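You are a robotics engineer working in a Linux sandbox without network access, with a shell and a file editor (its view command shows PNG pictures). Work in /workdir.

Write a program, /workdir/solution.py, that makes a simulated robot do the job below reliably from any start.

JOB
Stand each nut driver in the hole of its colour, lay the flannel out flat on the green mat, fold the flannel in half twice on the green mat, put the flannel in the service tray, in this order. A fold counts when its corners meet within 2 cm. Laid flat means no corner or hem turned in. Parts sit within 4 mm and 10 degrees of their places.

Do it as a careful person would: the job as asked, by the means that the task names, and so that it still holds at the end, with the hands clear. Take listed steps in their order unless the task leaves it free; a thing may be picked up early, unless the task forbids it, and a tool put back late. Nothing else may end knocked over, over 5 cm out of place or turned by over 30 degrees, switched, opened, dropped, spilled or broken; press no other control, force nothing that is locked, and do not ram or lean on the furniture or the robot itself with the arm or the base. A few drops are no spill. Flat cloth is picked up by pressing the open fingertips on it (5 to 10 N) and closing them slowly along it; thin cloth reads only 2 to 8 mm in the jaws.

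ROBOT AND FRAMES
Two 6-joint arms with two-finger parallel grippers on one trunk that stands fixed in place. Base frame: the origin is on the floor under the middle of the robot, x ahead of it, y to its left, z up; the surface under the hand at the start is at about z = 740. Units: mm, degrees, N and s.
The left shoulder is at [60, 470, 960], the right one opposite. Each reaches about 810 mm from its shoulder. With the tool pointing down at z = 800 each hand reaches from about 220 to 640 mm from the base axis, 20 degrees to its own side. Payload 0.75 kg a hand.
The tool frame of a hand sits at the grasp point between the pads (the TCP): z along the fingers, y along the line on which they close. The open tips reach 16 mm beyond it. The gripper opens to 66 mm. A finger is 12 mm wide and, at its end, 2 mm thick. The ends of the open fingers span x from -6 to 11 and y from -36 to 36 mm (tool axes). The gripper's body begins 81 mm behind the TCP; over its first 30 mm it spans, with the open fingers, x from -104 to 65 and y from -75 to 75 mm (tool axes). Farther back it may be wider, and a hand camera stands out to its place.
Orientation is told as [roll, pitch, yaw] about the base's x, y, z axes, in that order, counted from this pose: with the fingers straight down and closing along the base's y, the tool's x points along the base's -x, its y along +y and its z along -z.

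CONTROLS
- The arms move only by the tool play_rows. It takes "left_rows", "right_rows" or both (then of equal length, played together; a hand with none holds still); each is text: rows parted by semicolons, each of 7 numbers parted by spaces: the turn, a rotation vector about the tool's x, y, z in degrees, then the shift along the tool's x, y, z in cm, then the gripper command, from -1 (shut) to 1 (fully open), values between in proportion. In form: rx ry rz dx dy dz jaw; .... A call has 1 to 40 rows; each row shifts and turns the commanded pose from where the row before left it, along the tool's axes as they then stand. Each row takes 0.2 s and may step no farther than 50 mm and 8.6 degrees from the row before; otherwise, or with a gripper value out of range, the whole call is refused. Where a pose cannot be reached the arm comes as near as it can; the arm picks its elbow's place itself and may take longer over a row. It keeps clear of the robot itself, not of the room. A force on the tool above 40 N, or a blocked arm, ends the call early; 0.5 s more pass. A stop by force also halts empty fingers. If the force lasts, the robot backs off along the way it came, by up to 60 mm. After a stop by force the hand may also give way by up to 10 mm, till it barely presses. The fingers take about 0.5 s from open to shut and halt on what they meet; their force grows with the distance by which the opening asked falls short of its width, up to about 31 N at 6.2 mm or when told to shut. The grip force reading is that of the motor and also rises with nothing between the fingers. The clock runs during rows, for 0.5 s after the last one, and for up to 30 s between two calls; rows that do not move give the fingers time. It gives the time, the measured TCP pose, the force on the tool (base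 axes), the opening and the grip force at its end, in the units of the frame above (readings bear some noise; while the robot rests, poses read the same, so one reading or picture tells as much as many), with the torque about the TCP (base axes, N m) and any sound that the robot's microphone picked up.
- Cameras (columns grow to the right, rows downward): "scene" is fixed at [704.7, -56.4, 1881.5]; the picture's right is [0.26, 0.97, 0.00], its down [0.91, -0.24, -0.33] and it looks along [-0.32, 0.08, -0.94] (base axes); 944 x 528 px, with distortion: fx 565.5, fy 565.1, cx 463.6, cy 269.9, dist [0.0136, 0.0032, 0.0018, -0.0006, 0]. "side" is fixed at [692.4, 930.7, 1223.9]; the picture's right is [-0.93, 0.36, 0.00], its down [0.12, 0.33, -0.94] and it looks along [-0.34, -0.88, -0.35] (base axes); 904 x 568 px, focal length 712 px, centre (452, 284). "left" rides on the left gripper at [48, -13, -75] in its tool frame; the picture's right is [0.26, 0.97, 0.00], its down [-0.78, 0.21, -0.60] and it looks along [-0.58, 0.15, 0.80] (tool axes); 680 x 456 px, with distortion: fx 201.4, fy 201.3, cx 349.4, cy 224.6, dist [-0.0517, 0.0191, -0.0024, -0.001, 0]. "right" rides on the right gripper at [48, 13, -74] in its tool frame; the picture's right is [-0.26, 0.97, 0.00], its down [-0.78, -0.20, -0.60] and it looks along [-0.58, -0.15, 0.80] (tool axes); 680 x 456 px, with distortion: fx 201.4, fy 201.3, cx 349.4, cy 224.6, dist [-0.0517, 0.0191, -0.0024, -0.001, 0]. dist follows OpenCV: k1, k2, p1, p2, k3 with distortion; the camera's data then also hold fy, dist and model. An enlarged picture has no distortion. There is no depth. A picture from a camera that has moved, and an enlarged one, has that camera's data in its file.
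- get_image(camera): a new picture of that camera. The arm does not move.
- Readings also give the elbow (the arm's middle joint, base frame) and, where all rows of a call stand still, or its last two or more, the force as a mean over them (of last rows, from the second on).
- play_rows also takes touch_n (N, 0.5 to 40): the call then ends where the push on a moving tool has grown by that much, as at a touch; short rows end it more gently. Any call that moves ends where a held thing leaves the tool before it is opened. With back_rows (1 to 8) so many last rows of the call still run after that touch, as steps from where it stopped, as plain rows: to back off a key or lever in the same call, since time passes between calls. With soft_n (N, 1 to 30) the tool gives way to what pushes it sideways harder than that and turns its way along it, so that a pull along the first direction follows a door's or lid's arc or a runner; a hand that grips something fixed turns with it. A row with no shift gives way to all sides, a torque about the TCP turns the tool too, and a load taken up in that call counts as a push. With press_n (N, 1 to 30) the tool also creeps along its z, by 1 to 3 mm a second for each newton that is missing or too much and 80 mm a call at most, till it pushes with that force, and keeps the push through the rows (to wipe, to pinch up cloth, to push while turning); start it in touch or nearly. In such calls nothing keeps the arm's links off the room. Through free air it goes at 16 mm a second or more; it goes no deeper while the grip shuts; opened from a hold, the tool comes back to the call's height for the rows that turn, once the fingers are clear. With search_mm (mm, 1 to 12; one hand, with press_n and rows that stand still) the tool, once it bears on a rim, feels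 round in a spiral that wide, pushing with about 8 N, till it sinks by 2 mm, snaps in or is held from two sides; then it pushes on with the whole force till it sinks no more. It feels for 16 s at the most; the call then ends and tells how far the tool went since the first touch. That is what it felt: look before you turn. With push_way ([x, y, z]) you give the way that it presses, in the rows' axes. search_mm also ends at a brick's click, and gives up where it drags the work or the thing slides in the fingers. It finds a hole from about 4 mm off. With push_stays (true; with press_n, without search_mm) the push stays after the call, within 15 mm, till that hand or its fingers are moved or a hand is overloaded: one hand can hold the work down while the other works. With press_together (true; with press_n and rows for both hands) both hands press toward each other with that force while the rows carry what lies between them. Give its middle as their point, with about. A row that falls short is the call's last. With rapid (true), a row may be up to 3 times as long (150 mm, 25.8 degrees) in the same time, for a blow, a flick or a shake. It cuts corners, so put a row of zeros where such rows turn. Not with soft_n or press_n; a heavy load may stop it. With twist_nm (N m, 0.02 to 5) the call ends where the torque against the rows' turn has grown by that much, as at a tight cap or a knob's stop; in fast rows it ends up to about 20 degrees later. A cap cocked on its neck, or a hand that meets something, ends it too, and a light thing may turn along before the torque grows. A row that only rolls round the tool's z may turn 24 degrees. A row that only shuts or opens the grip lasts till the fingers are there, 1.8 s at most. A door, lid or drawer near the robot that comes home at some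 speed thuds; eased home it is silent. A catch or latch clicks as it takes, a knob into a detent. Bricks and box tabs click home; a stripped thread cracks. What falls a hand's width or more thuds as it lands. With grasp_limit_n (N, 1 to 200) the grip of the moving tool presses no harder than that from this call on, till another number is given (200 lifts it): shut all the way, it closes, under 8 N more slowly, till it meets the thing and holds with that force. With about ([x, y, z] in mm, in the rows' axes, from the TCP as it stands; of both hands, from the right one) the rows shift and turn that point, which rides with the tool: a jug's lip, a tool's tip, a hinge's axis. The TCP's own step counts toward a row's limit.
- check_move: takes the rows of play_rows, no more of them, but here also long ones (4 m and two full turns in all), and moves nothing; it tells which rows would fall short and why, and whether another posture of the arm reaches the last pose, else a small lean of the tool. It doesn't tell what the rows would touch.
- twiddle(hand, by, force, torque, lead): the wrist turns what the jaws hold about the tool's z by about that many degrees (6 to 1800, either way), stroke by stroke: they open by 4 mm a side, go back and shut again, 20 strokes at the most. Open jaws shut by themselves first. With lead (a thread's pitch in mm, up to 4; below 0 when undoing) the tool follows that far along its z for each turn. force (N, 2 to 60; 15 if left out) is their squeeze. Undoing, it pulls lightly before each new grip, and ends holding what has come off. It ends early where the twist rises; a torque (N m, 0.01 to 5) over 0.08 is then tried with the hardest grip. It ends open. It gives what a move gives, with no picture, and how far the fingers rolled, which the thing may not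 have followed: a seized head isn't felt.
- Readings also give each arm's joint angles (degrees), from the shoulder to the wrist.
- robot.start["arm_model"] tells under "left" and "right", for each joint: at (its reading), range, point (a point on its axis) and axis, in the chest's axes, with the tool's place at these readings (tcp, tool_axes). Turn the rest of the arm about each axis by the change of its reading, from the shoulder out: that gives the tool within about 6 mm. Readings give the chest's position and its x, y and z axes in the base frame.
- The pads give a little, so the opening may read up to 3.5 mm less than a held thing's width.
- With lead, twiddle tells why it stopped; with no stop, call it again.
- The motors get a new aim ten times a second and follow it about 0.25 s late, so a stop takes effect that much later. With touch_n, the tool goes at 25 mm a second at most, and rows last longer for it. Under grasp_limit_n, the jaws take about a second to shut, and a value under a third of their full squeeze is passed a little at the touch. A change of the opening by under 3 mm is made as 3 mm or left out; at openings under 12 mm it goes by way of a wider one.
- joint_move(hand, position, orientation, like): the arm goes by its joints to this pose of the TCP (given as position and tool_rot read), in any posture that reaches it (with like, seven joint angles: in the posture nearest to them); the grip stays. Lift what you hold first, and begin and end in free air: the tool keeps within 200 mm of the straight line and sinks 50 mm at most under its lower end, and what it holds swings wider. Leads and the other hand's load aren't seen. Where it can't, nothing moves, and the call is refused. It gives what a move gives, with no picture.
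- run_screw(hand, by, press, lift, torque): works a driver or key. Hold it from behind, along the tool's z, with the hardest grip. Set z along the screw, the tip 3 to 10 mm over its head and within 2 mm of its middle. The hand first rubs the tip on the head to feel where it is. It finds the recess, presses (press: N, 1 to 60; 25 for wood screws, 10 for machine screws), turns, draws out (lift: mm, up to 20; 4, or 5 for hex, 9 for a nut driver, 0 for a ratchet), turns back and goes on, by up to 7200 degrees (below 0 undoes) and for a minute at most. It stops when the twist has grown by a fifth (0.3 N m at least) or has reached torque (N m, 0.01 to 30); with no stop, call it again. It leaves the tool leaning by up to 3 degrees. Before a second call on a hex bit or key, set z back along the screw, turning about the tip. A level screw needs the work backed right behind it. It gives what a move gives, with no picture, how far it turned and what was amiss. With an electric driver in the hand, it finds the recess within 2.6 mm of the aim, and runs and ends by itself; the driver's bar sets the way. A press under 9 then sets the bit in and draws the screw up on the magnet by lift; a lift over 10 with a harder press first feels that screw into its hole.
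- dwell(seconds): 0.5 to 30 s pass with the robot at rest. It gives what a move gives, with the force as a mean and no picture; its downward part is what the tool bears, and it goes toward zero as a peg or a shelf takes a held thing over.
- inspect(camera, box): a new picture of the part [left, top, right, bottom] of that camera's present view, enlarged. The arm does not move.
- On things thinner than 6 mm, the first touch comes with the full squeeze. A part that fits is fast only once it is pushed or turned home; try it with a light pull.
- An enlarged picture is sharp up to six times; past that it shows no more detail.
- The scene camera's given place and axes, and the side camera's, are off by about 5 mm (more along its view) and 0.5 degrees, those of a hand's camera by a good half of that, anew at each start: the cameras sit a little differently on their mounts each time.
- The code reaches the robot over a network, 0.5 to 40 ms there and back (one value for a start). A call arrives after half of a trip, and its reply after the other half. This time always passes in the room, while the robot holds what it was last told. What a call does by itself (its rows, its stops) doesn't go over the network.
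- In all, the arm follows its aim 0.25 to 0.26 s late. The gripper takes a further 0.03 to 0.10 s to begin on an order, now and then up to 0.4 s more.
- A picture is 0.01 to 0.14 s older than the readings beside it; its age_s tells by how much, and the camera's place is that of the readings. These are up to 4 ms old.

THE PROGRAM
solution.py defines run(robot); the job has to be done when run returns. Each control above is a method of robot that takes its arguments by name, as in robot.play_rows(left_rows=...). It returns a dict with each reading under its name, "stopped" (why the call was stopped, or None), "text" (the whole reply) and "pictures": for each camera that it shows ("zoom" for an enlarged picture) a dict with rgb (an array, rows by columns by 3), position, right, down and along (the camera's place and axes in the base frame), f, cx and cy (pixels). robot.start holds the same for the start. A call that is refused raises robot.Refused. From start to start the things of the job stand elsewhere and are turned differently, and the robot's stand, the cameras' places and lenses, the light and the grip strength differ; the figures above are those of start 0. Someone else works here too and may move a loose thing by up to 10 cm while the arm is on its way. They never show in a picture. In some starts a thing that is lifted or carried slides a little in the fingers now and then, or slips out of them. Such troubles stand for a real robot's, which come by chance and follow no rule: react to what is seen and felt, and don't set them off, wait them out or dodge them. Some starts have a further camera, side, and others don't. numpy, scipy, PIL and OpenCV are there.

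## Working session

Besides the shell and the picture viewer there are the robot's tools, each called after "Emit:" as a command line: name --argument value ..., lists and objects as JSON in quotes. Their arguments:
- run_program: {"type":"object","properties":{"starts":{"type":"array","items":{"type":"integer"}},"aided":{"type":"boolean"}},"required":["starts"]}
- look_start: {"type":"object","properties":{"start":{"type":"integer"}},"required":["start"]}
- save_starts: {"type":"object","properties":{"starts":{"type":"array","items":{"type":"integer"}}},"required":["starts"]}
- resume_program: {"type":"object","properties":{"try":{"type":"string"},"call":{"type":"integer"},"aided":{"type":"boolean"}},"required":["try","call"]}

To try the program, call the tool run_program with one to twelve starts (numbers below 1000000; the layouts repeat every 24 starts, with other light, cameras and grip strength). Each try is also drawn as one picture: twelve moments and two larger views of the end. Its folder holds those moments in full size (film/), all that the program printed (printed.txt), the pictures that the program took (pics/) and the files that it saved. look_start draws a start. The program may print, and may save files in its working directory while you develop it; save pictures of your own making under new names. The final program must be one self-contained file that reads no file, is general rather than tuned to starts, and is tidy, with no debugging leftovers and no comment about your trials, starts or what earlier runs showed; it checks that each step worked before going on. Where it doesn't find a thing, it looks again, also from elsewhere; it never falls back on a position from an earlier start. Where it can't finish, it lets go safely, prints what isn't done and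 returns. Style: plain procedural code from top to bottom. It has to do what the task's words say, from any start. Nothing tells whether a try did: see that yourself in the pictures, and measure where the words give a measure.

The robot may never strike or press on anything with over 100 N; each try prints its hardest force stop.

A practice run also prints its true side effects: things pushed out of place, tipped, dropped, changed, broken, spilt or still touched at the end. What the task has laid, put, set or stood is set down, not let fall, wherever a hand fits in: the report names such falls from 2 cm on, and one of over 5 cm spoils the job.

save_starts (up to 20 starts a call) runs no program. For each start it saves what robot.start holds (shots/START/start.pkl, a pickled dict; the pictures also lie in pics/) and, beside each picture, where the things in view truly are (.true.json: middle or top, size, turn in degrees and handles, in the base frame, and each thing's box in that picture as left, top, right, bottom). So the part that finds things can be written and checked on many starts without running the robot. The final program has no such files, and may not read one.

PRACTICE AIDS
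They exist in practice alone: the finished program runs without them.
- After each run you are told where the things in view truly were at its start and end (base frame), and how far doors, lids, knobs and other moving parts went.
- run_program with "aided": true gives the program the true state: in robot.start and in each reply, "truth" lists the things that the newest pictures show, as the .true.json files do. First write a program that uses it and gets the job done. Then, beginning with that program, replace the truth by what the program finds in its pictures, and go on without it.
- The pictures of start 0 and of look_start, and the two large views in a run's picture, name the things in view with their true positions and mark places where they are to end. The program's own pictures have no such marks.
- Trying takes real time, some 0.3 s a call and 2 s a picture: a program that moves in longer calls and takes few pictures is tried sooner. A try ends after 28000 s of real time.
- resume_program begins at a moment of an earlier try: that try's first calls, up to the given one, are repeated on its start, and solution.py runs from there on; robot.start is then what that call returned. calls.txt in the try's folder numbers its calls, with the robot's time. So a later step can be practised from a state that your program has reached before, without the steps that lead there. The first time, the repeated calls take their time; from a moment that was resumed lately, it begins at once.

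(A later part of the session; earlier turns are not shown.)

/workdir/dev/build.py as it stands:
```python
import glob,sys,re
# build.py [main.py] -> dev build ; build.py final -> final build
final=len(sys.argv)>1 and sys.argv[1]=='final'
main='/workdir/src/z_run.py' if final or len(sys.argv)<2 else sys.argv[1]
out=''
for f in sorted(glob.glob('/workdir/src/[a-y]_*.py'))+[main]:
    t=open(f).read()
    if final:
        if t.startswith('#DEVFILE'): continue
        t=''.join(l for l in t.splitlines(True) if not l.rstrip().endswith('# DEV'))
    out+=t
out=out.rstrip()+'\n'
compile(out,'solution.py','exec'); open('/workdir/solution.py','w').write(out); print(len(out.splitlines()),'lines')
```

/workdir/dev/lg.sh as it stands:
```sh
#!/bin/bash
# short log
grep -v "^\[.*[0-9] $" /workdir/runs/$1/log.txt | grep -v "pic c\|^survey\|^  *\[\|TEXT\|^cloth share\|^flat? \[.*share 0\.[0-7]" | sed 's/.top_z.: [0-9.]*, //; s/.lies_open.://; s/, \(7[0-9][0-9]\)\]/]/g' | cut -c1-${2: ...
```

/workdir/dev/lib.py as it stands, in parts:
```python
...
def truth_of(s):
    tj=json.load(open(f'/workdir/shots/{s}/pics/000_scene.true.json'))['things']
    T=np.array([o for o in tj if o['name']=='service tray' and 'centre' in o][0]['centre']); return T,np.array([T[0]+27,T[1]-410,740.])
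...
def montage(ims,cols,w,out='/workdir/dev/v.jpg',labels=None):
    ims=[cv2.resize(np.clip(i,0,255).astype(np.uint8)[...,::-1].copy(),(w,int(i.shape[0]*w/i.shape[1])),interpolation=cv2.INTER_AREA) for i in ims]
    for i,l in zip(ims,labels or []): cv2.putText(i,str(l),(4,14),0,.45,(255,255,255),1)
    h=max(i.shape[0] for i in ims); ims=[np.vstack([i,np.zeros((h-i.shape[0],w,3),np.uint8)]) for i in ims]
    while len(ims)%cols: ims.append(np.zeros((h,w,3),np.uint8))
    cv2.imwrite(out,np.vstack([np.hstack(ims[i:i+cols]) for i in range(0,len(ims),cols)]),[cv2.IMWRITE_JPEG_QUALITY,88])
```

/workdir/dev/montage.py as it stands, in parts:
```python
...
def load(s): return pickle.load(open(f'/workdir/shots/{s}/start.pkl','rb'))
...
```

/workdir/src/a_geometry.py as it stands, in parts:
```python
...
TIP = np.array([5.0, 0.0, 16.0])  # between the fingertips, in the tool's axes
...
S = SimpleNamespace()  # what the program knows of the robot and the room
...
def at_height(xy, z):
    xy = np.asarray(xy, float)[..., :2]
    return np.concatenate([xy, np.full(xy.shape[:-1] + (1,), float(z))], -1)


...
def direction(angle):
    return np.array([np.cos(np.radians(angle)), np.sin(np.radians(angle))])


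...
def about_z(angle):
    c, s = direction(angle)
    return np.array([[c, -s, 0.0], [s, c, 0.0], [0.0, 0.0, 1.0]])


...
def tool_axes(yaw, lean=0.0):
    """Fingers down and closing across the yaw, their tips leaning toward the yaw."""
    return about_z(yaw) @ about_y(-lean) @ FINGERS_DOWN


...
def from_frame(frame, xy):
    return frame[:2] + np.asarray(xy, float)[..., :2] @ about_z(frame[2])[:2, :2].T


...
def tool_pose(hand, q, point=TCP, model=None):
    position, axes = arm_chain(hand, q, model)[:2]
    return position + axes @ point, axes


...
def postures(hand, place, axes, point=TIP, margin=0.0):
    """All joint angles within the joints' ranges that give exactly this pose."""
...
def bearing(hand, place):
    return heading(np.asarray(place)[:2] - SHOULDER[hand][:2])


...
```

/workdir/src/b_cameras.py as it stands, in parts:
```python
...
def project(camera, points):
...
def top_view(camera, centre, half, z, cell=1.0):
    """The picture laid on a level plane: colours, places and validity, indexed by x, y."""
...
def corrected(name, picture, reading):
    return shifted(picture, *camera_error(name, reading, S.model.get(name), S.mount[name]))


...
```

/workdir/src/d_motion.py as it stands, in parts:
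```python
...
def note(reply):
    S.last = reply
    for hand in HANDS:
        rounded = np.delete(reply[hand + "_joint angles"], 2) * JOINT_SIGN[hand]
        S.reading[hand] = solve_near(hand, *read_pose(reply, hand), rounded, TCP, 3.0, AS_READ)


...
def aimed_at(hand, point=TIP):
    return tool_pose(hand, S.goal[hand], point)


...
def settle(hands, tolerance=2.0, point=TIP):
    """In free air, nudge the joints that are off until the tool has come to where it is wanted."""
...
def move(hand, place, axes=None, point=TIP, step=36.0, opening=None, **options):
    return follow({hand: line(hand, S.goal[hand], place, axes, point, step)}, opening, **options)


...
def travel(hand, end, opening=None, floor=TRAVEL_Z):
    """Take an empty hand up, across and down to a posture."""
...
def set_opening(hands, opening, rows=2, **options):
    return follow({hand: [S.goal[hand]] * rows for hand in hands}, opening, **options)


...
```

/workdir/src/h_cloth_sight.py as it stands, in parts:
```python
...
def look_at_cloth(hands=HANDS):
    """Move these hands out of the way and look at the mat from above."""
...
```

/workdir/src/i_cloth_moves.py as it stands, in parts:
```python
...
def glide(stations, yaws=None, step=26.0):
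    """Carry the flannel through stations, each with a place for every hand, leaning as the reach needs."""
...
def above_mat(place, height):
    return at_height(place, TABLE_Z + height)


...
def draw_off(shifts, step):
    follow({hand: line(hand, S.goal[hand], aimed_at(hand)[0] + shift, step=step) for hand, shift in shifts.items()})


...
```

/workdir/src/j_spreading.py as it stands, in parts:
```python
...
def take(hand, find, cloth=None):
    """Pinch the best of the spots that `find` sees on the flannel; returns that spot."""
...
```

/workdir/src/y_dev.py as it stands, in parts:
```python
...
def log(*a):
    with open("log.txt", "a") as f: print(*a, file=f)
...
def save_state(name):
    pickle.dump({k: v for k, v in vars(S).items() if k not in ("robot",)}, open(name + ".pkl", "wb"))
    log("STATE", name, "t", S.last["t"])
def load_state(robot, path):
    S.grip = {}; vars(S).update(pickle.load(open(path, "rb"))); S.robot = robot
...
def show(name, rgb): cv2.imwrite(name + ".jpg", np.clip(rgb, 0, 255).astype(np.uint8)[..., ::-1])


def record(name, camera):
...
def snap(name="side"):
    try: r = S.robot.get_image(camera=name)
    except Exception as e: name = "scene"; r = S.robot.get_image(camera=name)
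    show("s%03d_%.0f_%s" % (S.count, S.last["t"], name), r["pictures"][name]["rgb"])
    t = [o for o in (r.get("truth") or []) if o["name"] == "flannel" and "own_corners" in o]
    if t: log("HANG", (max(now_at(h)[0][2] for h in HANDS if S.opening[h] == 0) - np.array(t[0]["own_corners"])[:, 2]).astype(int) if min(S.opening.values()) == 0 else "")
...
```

```bash
cd /workdir; nproc; which gcc cc g++ clang; free -g | head -2; ls runs; ls runs/025_start*/s*_side.jpg runs/023_start*/s*_side.jpg runs/026_start*/s*_side.jpg 2>/dev/null | wc -l; grep -h -B1 HANG runs/025_start*/log.txt | grep HANG | head -40; cat dev/vv.py; cat dev/lib.py
```

```text
2
               total        used        free      shared  buff/cache   available
Mem:               3           0           3           0           0           3
003_start0
004_start0
005_start0
006_start0
007_start0
007_start1
007_start2
007_start3
007_start5
007_start6
008_start0
008_start10
008_start14
009_start0
010_start0
010_start1
010_start10
010_start14
010_start18
010_start2
010_start20
010_start3
010_start5
010_start7
011_start0
011_start14
011_start18
011_start20
011_start3
011_start5
012_start0
013_start0
014_start0
015_start0
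016_start0
017_start0
018_start0
019_start0
020_start0
021_start0
022_start0
023_start0
023_start1
023_start14
023_start2
024_start0
025_start0
025_start10
025_start14
025_start3
025_start7
026_start0
026_start10
026_start14
026_start3
026_start7
115
# usage: vv.py rundir [cols] [w] [glob...]  -> dev/v.jpg
import sys,os
exec(open('/workdir/dev/lib.py').read())
os.path.exists('/workdir/dev/v.jpg') and os.remove('/workdir/dev/v.jpg'); d=sorted(glob.glob('/workdir/runs/'+sys.argv[1]+'*'))[0]; os.chdir(d)
cols=int(sys.argv[2]) if len(sys.argv)>2 else 4; w=int(sys.argv[3]) if len(sys.argv)>3 else 420
pats=sys.argv[4:] or ['v*.jpg','s*_*.jpg']
fs=sorted(sum([glob.glob(p) for p in pats],[]),key=lambda f:(int(f[1:4]),f[0]!='v',f))
def crop(f):
    i=cv2.imread(f)[...,::-1]
    if f.endswith('side.jpg'): return i[:470,150:700]
    if f[0]=='v': return i[50:-50,50:-30]
    return i
montage([crop(f) for f in fs],cols,w,labels=fs)
import glob, json, sys
for f in sorted(glob.glob('/workdir/src/[a-y]_*.py')): exec(compile(open(f).read(), f, 'exec'))
np.set_printoptions(precision=1, suppress=True, linewidth=200)
def read_pose0(r,h): return np.array(r[h+'_position'],float), Rotation.from_euler('xyz',r[h+'_tool_rot'],degrees=True).as_matrix()@FINGERS_DOWN
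def blank(st):
    S.offset={h:np.zeros(6) for h in HANDS}; S.mount={n:np.zeros(6) for n in HANDS+('scene',)}
    S.scene_place=st['pictures']['scene']['position']; S.tray=None; S.work_centre=np.array([450.,0]); S.holes={}
    S.lens_place={}
    for h in HANDS:
        p,R=read_pose0(st,h); S.lens_place[h]=R.T@(st['pictures'][h]['position']-p)
def truth_of(s):
    tj=json.load(open(f'/workdir/shots/{s}/pics/000_scene.true.json'))['things']
    T=np.array([o for o in tj if o['name']=='service tray' and 'centre' in o][0]['centre']); return T,np.array([T[0]+27,T[1]-410,740.])
def blank(st):
    class R: start=st
    begin(R)

def load_pic(f):
    d=pickle.load(open(f,'rb')); d['camera']['rgb']=np.ascontiguousarray(cv2.imdecode(d['camera']['rgb'],1)[...,::-1])
    S.tray=d['tray']; S.mat=d['mat']; S.holes=d['holes']; return SimpleNamespace(**d)
def montage(ims,cols,w,out='/workdir/dev/v.jpg',labels=None):
    ims=[cv2.resize(np.clip(i,0,255).astype(np.uint8)[...,::-1].copy(),(w,int(i.shape[0]*w/i.shape[1])),interpolation=cv2.INTER_AREA) for i in ims]
    for i,l in zip(ims,labels or []): cv2.putText(i,str(l),(4,14),0,.45,(255,255,255),1)
    h=max(i.shape[0] for i in ims); ims=[np.vstack([i,np.zeros((h-i.shape[0],w,3),np.uint8)]) for i in ims]
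    while len(ims)%cols: ims.append(np.zeros((h,w,3),np.uint8))
    cv2.imwrite(out,np.vstack([np.hstack(ims[i:i+cols]) for i in range(0,len(ims),cols)]),[cv2.IMWRITE_JPEG_QUALITY,88])which: no gcc in (/usr/local/sbin:/usr/local/bin:/usr/sbin:/usr/bin:/sbin:/bin)
which: no cc in (/usr/local/sbin:/usr/local/bin:/usr/sbin:/usr/bin:/sbin:/bin)
which: no g++ in (/usr/local/sbin:/usr/local/bin:/usr/sbin:/usr/bin:/sbin:/bin)
which: no clang in (/usr/local/sbin:/usr/local/bin:/usr/sbin:/usr/bin:/sbin:/bin)
```

```bash
cd /workdir; ls runs/025_start*/s*.jpg runs/023_start*/s*.jpg | tr '\n' ' '; cat src/e_survey.py
```

```text
runs/023_start0/s005_116_side.jpg runs/023_start0/s009_165_side.jpg runs/023_start0/s013_231_side.jpg runs/023_start0/s017_293_side.jpg runs/023_start0/s019_327_side.jpg runs/023_start0/s021_361_side.jpg runs/023_start0/s023_394_side.jpg runs/023_start0/s027_438_side.jpg runs/023_start0/s027_446_side.jpg runs/023_start1/s007_134_side.jpg runs/023_start1/s009_163_side.jpg runs/023_start1/s011_197_side.jpg runs/023_start1/s013_227_side.jpg runs/023_start1/s019_331_side.jpg runs/023_start1/s021_371_side.jpg runs/023_start1/s025_423_side.jpg runs/023_start1/s029_473_side.jpg runs/023_start14/s009_156_side.jpg runs/023_start14/s013_207_side.jpg runs/023_start14/s021_303_side.jpg runs/023_start14/s025_370_side.jpg runs/023_start14/s031_455_side.jpg runs/023_start14/s035_511_side.jpg runs/023_start14/s037_548_side.jpg runs/025_start0/s007_144_side.jpg runs/025_start0/s009_180_side.jpg runs/025_start0/s011_211_side.jpg runs/025_start0/s015_264_side.jpg runs/025_start0/s019_329_side.jpg runs/025_start0/s021_358_side.jpg runs/025_start0/s023_391_side.jpg runs/025_start10/s011_205_side.jpg runs/025_start10/s013_244_side.jpg runs/025_start14/s005_128_side.jpg runs/025_start14/s007_172_side.jpg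 runs/025_start14/s009_213_side.jpg runs/025_start14/s013_275_side.jpg runs/025_start14/s017_338_side.jpg runs/025_start14/s019_383_side.jpg runs/025_start14/s023_439_side.jpg runs/025_start14/s027_502_side.jpg runs/025_start3/s007_141_side.jpg runs/025_start3/s009_176_side.jpg runs/025_start3/s011_215_side.jpg runs/025_start3/s019_311_side.jpg runs/025_start3/s023_379_side.jpg runs/025_start3/s025_414_side.jpg runs/025_start7/s005_122_side.jpg runs/025_start7/s009_186_side.jpg runs/025_start7/s015_257_side.jpg runs/025_start7/s017_285_side.jpg runs/025_start7/s021_346_side.jpg runs/025_start7/s025_401_side.jpg runs/025_start7/s027_437_side.jpg runs/025_start7/s029_471_side.jpg # ---------------------------------------------------------------- getting to know the workplace

# Where a hand looks from: distance, turn of the arm, height, turn of the tool, lean.
MAT_VIEWS = ((330, -14, 900, 45, 0), (500, -8, 960, -50, 20), (420, 4, 890, -65, 0),
             (560, 6, 900, 55, 15), (300, 14, 980, -20, 0), (450, 14, 930, 75, 0))
RAIL_VIEWS = ((-110, -70, 930, 25, 5), (-70, 0, 900, -10, 15), (-110, 70, 930, -35, 5))


def add_view(views, name):
    picture = S.robot.get_image(camera=name)["pictures"][name]
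    views.append(SimpleNamespace(name=name, picture=picture, reading=S.reading.get(name), rings={}))


def look_from(views, hand, place, yaw, lean):
    """Take a calibration picture from this place or, if it is too far, from nearer by."""
    home = SHOULDER[hand][:2]
    for share in (1.0, 0.92, 0.84, 0.76):
        xy = np.clip(home + share * (place[:2] - home), [250, -620], [900, 480])
        options = postures(hand, at_height(xy, place[2]), tool_axes(yaw, lean), margin=3)
        if options:
            travel(hand, max(options, key=lambda q: q[4]), floor=880)
            settle([hand], 8.0)
            add_view(views, hand)
            return


def survey():
    """Find the mat and the holes, and calibrate arms and cameras on them."""
    everywhere = square_round(np.array([480.0, 0.0]), 300, TABLE_Z)
    views = []
    for hand in HANDS:
        anchor(hand)
    park(HANDS, everywhere)
    for _ in range(3):
        camera = take_picture("scene")
        S.mat = find_mat(camera)
        rings = np.array([middle for middle, _ in find_rings(camera, [550, 0], (400, 750))])
        if S.mat is not None and in_one_row(rings).sum() >= 3:
            break
        park(HANDS, everywhere + [-100, 0, 0])
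    else:
        raise Trouble("the mat or the tray is not to be seen")
    S.tray = tray_frame(rings[in_one_row(rings)])
    park(HANDS, mat_corners())
    add_view(views, "scene")
    for attempt in range(3):
        for hand in HANDS:
            middle = np.clip(bearing(hand, S.mat), -52, 52)
            for reach, turn, z, yaw, lean in MAT_VIEWS:
                place = SHOULDER[hand][:2] + (reach - 25 * attempt) * direction(middle + turn)
                look_from(views, hand, at_height(place, z + 25 * attempt), middle + turn + yaw, lean)
            for x, y, z, yaw, lean in RAIL_VIEWS if distance_from(hand, S.tray) < 850 else ():
                place = from_frame(S.tray, [x - 25 * attempt, y])
                look_from(views, hand, at_height(place, z), S.tray[2] + yaw, lean)
            park([hand], everywhere)
        sight_mat(views)
        fit_model(views)
        sight_mat(views)
        sight_holes(views)
        miss = fit_model(views)
        log("survey", "miss %.2f" % miss, S.mat, S.holes, S.model, S.mount, S.lag)  # DEV
        if S.holes and miss < 0.6:
            S.tray = tray_frame(np.array(list(S.holes.values())))
            return
    raise Trouble("the holes were not found, or the cameras could not be calibrated")
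```

```bash
cd /workdir; cat > dev/t20.py <<'E'
exec(open('/workdir/dev/lib.py').read())
fs=sorted(glob.glob('runs/025_start*/s*_side.jpg'))
montage([cv2.imread(f)[:470,170:720,::-1] for f in fs[:24]],6,300,labels=[f[9:-9] for f in fs])
E
python3 dev/t20.py
```

```text
(no output)
```

View /workdir/dev/v.jpg

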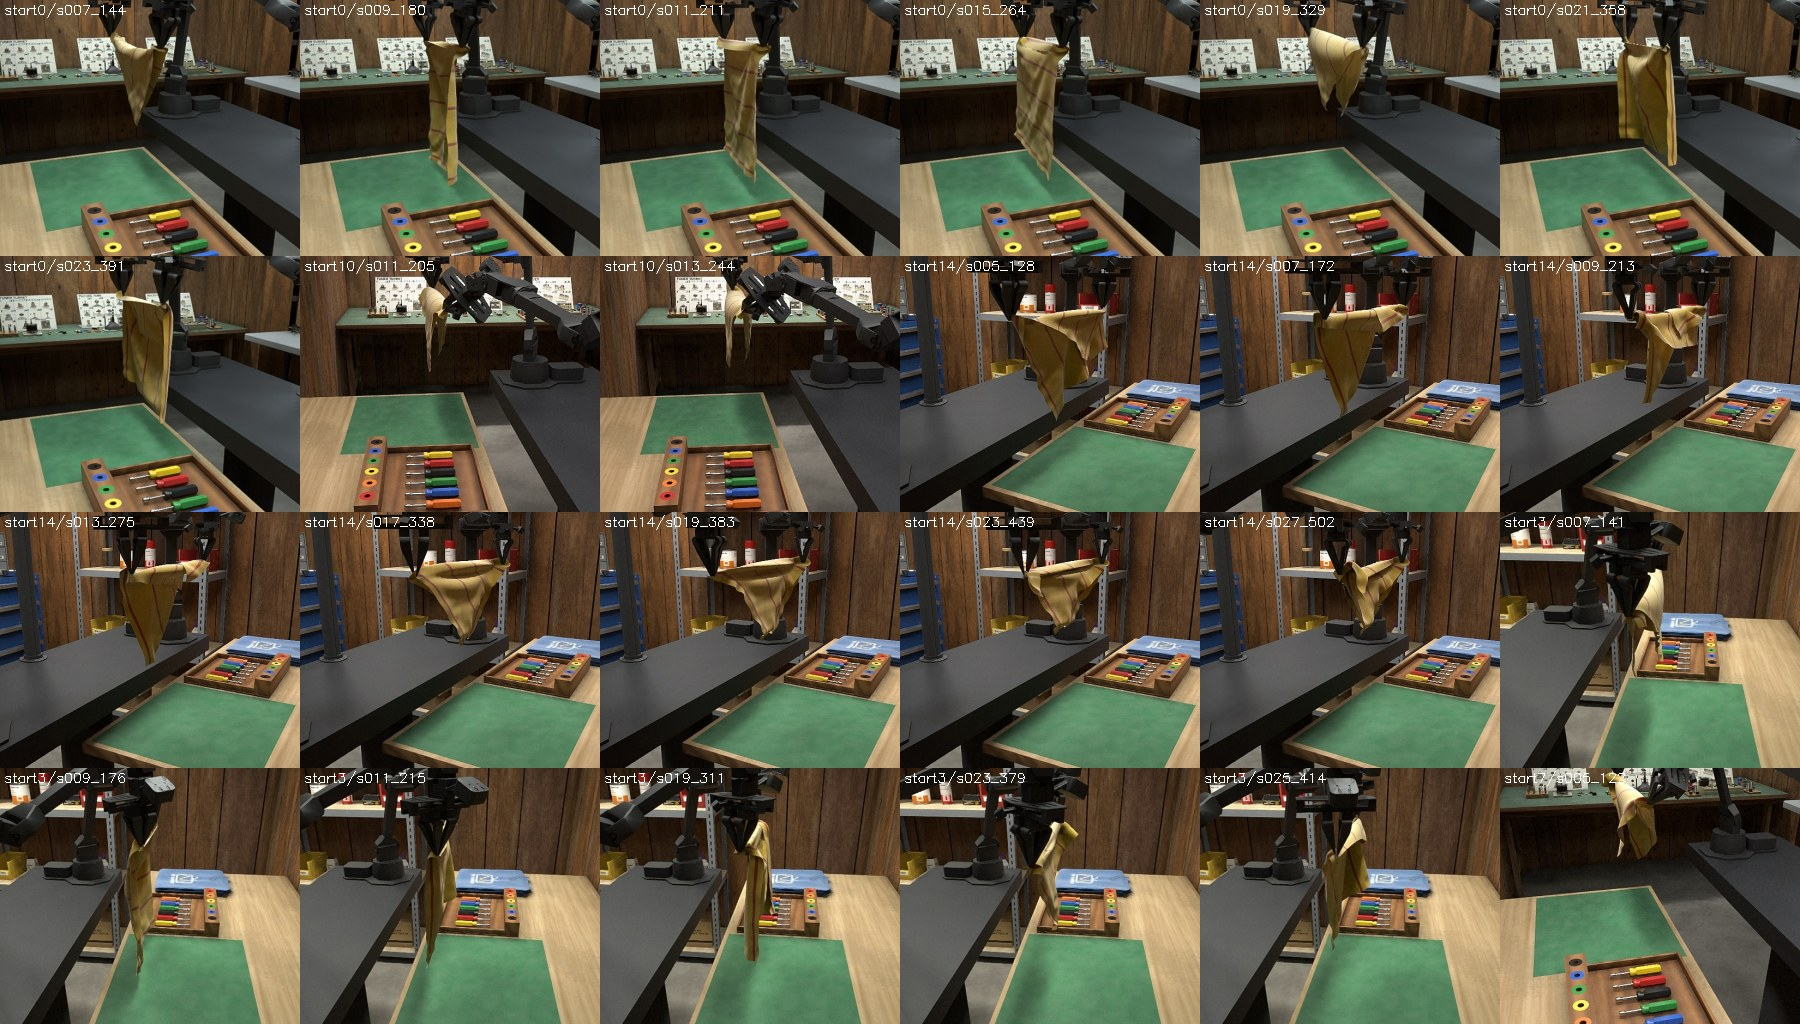

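```bash
cd /workdir
for s in 0 3 14; do grep STATE runs/026_start$s/log.txt | head -2; t=$(grep "STATE surveyed" runs/026_start$s/log.txt | awk '{print $4}'); grep -n " $t" runs/026_start$s/calls.txt | head -2| cut -c1-100; done; head -5 runs/026_start0/calls.txt | cut -c1-150; python3 - <<'E'
exec(open('/workdir/dev/lib.py').read())
ims=[]
for s in range(24):
    try: st=pickle.load(open(f'shots/{s}/start.pkl','rb'))
    except Exception as e: print(s,e); continue
    T,M=truth_of(s); cam=st['pictures']['scene']
    ims.append(top_view(cam,M[:2],np.array([230,260]),743,2.0)[0])
montage(ims,8,220)
E
```

```text
STATE surveyed t 62.5
STATE round0 t 69.4
40:40 62.5 s play_rows
STATE surveyed t 61.2
STATE round0 t 61.2
40:40 61.2 s play_rows
STATE surveyed t 61.8
STATE round0 t 68.0
41:41 61.8 s play_rows
1 0.8 s joint_move
2 1.5 s joint_move
3 4.2 s play_rows
4 7.9 s play_rows
5 7.9 s get_image
```

View /workdir/dev/v.jpg

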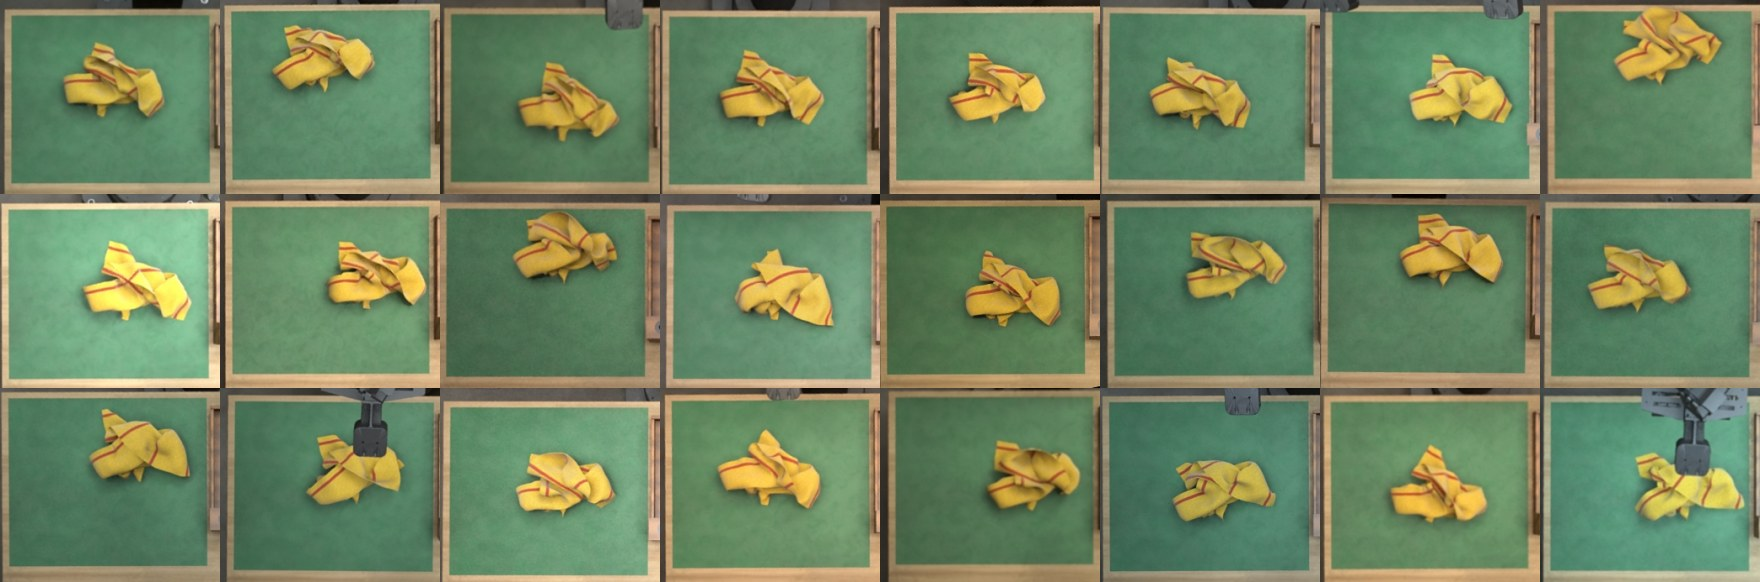

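```bash
cd /workdir; cat > dev/m4.py <<'E'
def level(hand, place, lean, twist, yaw=None):
    axes = tool_axes(bearing(hand, place) if yaw is None else yaw, lean) @ about_z(-twist)
    options = [q for q in postures(hand, place, axes, TIP, 1) if abs(q[3]) < 120]
    return min(options, key=lambda q: abs(q[3]), default=None)

def pic(hand, name):
    r = S.robot.get_image(camera=hand)
    cam = corrected(hand, r["pictures"][hand], S.reading.get(hand))
    t = [o for o in (r.get("truth") or []) if o["name"] == "flannel" and "own_corners" in o]
    im = cam["rgb"].copy()
    if t:
        S.corners = np.array(t[0]["own_corners"], float); S.truth = r["truth"]
        for k, p in enumerate(project(cam, S.corners)): cv2.putText(im, str(k), (int(p[0]) + 4, int(p[1]) + 4), 0, 0.5, (0, 255, 255), 1); cv2.circle(im, (int(p[0]), int(p[1])), 3, (0, 255, 255), 1)
        log("corners", S.corners.astype(int).tolist())
    record(hand, cam); show("h%03d_%s" % (S.count, name), im)

def run(robot):
    load_state(robot, "/workdir/runs/026_start0/surveyed.pkl"); note(robot.start)
    cloth = look_at_cloth()
    take("right", any_corners, cloth)
    P = from_frame(S.mat, [-60, 90])
    glide([{"right": above_mat(aimed_at("right")[0], 200)}, {"right": above_mat(P, 600)}], {"right": bearing("right", P)})
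    S.robot.dwell(seconds=1.5)
    snap(); pic("scene", "top")
    b = direction(bearing("left", P))
    for twist in (0, 165):
        travel("left", level("left", at_height(P - 170 * b, 930), 80, twist), 66.0, floor=900); settle(["left"], 4.0); pic("left", "t%d" % twist)
    save_state("hung")
    tip = S.corners[np.argmin(S.corners[:, 2])]
    b = direction(bearing("left", tip))
    q = level("left", at_height(tip[:2] + 16 * b, tip[2] + 25), 80, 165); axes = tool_pose("left", q)[1]
    move("left", at_height(tip[:2] - 70 * b, tip[2] + 35), axes); settle(["left"], 3.0); pic("left", "near")
    move("left", tool_pose("left", q, TIP)[0], axes, step=15); pic("left", "at")
    set_opening(["left"], 0.0, 3); pic("left", "shut"); snap()
    save_state("tip")
    L = from_frame(S.mat, [-80, 170])
    glide([{"left": above_mat(L, 300), "right": above_mat(L + [60, -250], 480)}, {"left": above_mat(L, 560), "right": above_mat(L + [60, -250], 300)}], {"left": bearing("left", L), "right": bearing("right", L + [60, -250])})
    snap()
    set_opening(["right"], 66.0); draw_off({"right": np.array([-40, -120, 0])}, 30); S.robot.dwell(seconds=2)
    snap(); pic("scene", "top")
    save_state("hung2")
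    for turn in (-35, 0, 35):
        yaw = bearing("right", L) + turn
        q = level("right", at_height(L - 150 * direction(yaw), 1000), 80, 160, yaw)
        if q is not None: travel("right", q, 66.0, floor=900); settle(["right"], 4.0); pic("right", "r%d" % turn)
E
python3 dev/build.py dev/m4.py
```

```text
2011 lines
```

Emit:
resume_program --try "runs/026_start0" --call 40 --aided true

```text
start 0: the program crashed; ended at 98 s after 16 calls; force stops 0; side effects: flannel is still touched; picture: runs/027_start0/film.png
truly, at the start (base frame, mm): service tray middle [413.0, 282.0, 769.0], turned -90.0 degrees; red nut driver middle [393.0, 213.0, 756.0], turned -90.0 degrees; orange nut driver middle [393.0, 397.0, 756.0], turned -90.0 degrees; yellow nut driver middle [393.0, 167.0, 756.0], turned -90.0 degrees; green nut driver middle [393.0, 305.0, 756.0], turned -90.0 degrees; blue nut driver middle [394.0, 351.0, 756.0], turned -90.0 degrees; black nut driver middle [393.0, 259.0, 756.0], turned -90.0 degrees; flannel middle [411.0, -124.0, 763.0], its own corners [[483.0, -144.0, 743.0], [396.0, -236.0, 744.0], [305.0, -163.0, 741.0], [476.0, -35.0, 741.0]], 19% lying open; green mat top [440.0, -128.0, 740.0], turned -90.0 degrees; service tray top [392.0, 282.0, 746.0], turned -90.0 degrees
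truly, at the end (base frame, mm): service tray middle [413.0, 282.0, 769.0], turned -90.0 degrees; red nut driver middle [393.0, 213.0, 756.0], turned -90.0 degrees; orange nut driver middle [393.0, 397.0, 756.0], turned -90.0 degrees; yellow nut driver middle [393.0, 167.0, 756.0], turned -90.0 degrees; green nut driver middle [393.0, 305.0, 756.0], turned -90.0 degrees; blue nut driver middle [394.0, 351.0, 756.0], turned -90.0 degrees; black nut driver middle [393.0, 259.0, 756.0], turned -90.0 degrees; flannel middle [398.0, -19.0, 1132.0], its own corners [[378.0, -16.0, 894.0], [347.0, -22.0, 1081.0], [377.0, -38.0, 1322.0], [377.0, -40.0, 1019.0]], 8% lying open; green mat top [440.0, -128.0, 740.0], turned -90.0 degrees; service tray top [392.0, 282.0, 746.0], turned -90.0 degrees
Traceback (most recent call last):
  File "solution.py", line 1993, in run
    travel("left", level("left", at_height(P - 170 * b, 930), 80, twist), 66.0, floor=900); settle(["left"], 4.0); pic("left", "t%d" % twist)
                                                                                                                   ~~~^^^^^^^^^^^^^^^^^^^^^^^
  File "solution.py", line 1979, in pic
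    for k, p in enumerate(project(cam, S.corners)): cv2.putText(im, str(k), (int(p[0]) + 4, int(p[1]) + 4), 0, 0.5, (0, 255, 255), 1); cv2.circle(im, (int(p[0]), int(p[1])), 3, (0, 255, 255), 1)
                                                    ~~~~~~~~~~~^^^^^^^^^^^^^^^^^^^^^^^^^^^^^^^^^^^^^^^^^^^^^^^^^^^^^^^^^^^^^^^^^^^^^^
cv2.error: OpenCV(4.12.0) :-1: error: (-5:Bad argument) in function 'putText'
> Overload resolution failed:
>  - Can't parse 'org'. Sequence item with index 1 has a wrong type
>  - Can't parse 'org'. Sequence item with index 1 has a wrong type
```

```bash
cd /workdir; dev/lg.sh 027_start0 200; python3 dev/vv.py 027_start0 5 380 'h*.jpg' 's*_*.jpg'
```

```text
TRUTH [[483, -144], [396, -236], [305, -163], [476, -35]] { 0.19}
take right [ 304.3 -164.8] likeness 0.94 any_
grip right [ 332.3 -164.8] yaw 51 lean 0 at [ 331.4 -163.7  741.3] w 3.6 g 4.1
HELD pinch True 2.3
HANG [439 252  11 314]
corners [[381, -23, 892], [349, -29, 1079], [378, -38, 1320], [383, -43, 1016]]
corners [[379, -16, 893], [347, -22, 1080], [377, -38, 1321], [378, -40, 1018]]
```

View /workdir/dev/v.jpg

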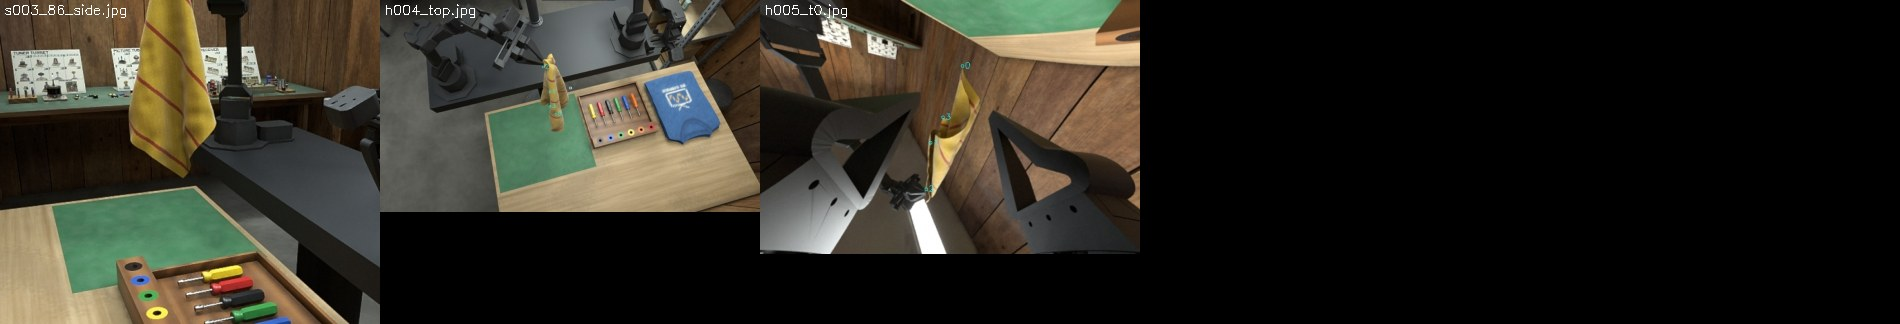

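```bash
cd /workdir; sed -i 's/enumerate(project(cam, S.corners))/enumerate(project(cam, S.corners).clip(-99, 2000))/' dev/m4.py; python3 dev/build.py dev/m4.py
```

```text
2011 lines
```

Emit:
resume_program --try "runs/026_start0" --call 40 --aided true

```text
start 0: the program ran to its end; ended at 134 s after 37 calls; force stops 0; side effects: flannel is still touched; picture: runs/028_start0/film.png
truly, at the start (base frame, mm): service tray middle [413.0, 282.0, 769.0], turned -90.0 degrees; red nut driver middle [393.0, 213.0, 756.0], turned -90.0 degrees; orange nut driver middle [393.0, 397.0, 756.0], turned -90.0 degrees; yellow nut driver middle [393.0, 167.0, 756.0], turned -90.0 degrees; green nut driver middle [393.0, 305.0, 756.0], turned -90.0 degrees; blue nut driver middle [394.0, 351.0, 756.0], turned -90.0 degrees; black nut driver middle [393.0, 259.0, 756.0], turned -90.0 degrees; flannel middle [411.0, -124.0, 763.0], its own corners [[483.0, -144.0, 743.0], [396.0, -236.0, 744.0], [305.0, -163.0, 741.0], [476.0, -35.0, 741.0]], 19% lying open; green mat top [440.0, -128.0, 740.0], turned -90.0 degrees; service tray top [392.0, 282.0, 746.0], turned -90.0 degrees
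truly, at the end (base frame, mm): service tray middle [413.0, 282.0, 769.0], turned -90.0 degrees; red nut driver middle [393.0, 213.0, 756.0], turned -90.0 degrees; orange nut driver middle [393.0, 397.0, 756.0], turned -90.0 degrees; yellow nut driver middle [393.0, 167.0, 756.0], turned -90.0 degrees; green nut driver middle [393.0, 305.0, 756.0], turned -90.0 degrees; blue nut driver middle [394.0, 351.0, 756.0], turned -90.0 degrees; black nut driver middle [393.0, 259.0, 756.0], turned -90.0 degrees; flannel middle [349.0, 52.0, 1049.0], its own corners [[360.0, 40.0, 1324.0], [399.0, 99.0, 952.0], [344.0, 59.0, 814.0], [295.0, 38.0, 1002.0]], 9% lying open; green mat top [440.0, -128.0, 740.0], turned -90.0 degrees; service tray top [392.0, 282.0, 746.0], turned -90.0 degrees
```

```bash
cd /workdir; dev/lg.sh 028_start0 200; python3 dev/vv.py 028_start0 4 480 'h*.jpg' 's*_*.jpg'
```

```text
TRUTH [[483, -144], [396, -236], [305, -163], [476, -35]] { 0.19}
take right [ 305.6 -164.7] likeness 0.97 any_
grip right [ 333.6 -164.7] yaw 51 lean 0 at [ 333.2 -163.5  741.3] w 2.3 g 25.5
HELD pinch True 2.3
HANG [439 254  11 315]
corners [[374, -13, 895], [362, -9, 1080], [376, -41, 1323], [368, -67, 1019]]
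corners [[375, -6, 897], [363, -8, 1082], [376, -41, 1325], [367, -64, 1020]]
corners [[374, -5, 898], [362, -7, 1084], [375, -41, 1326], [366, -63, 1022]]
STATE hung t 93.9
corners [[374, -5, 898], [362, -7, 1084], [375, -41, 1326], [366, -63, 1022]]
corners [[373, -10, 899], [361, -8, 1084], [375, -41, 1327], [366, -64, 1022]]
corners [[387, -4, 901], [360, -10, 1084], [375, -41, 1327], [365, -66, 1023]]
HANG [439 255  13 317]
STATE tip t 98.1
HANG [-17 307 264 298]
HANG [-17 353 492 302]
corners [[363, 39, 1318], [400, 102, 947], [342, 62, 808], [289, 41, 998]]
STATE hung2 t 108.2
corners [[362, 40, 1321], [407, 90, 950], [348, 61, 810], [294, 48, 1000]]
corners [[360, 40, 1324], [398, 100, 952], [344, 59, 813], [296, 36, 1001]]
corners [[360, 40, 1324], [399, 99, 952], [344, 59, 814], [295, 38, 1002]]
```

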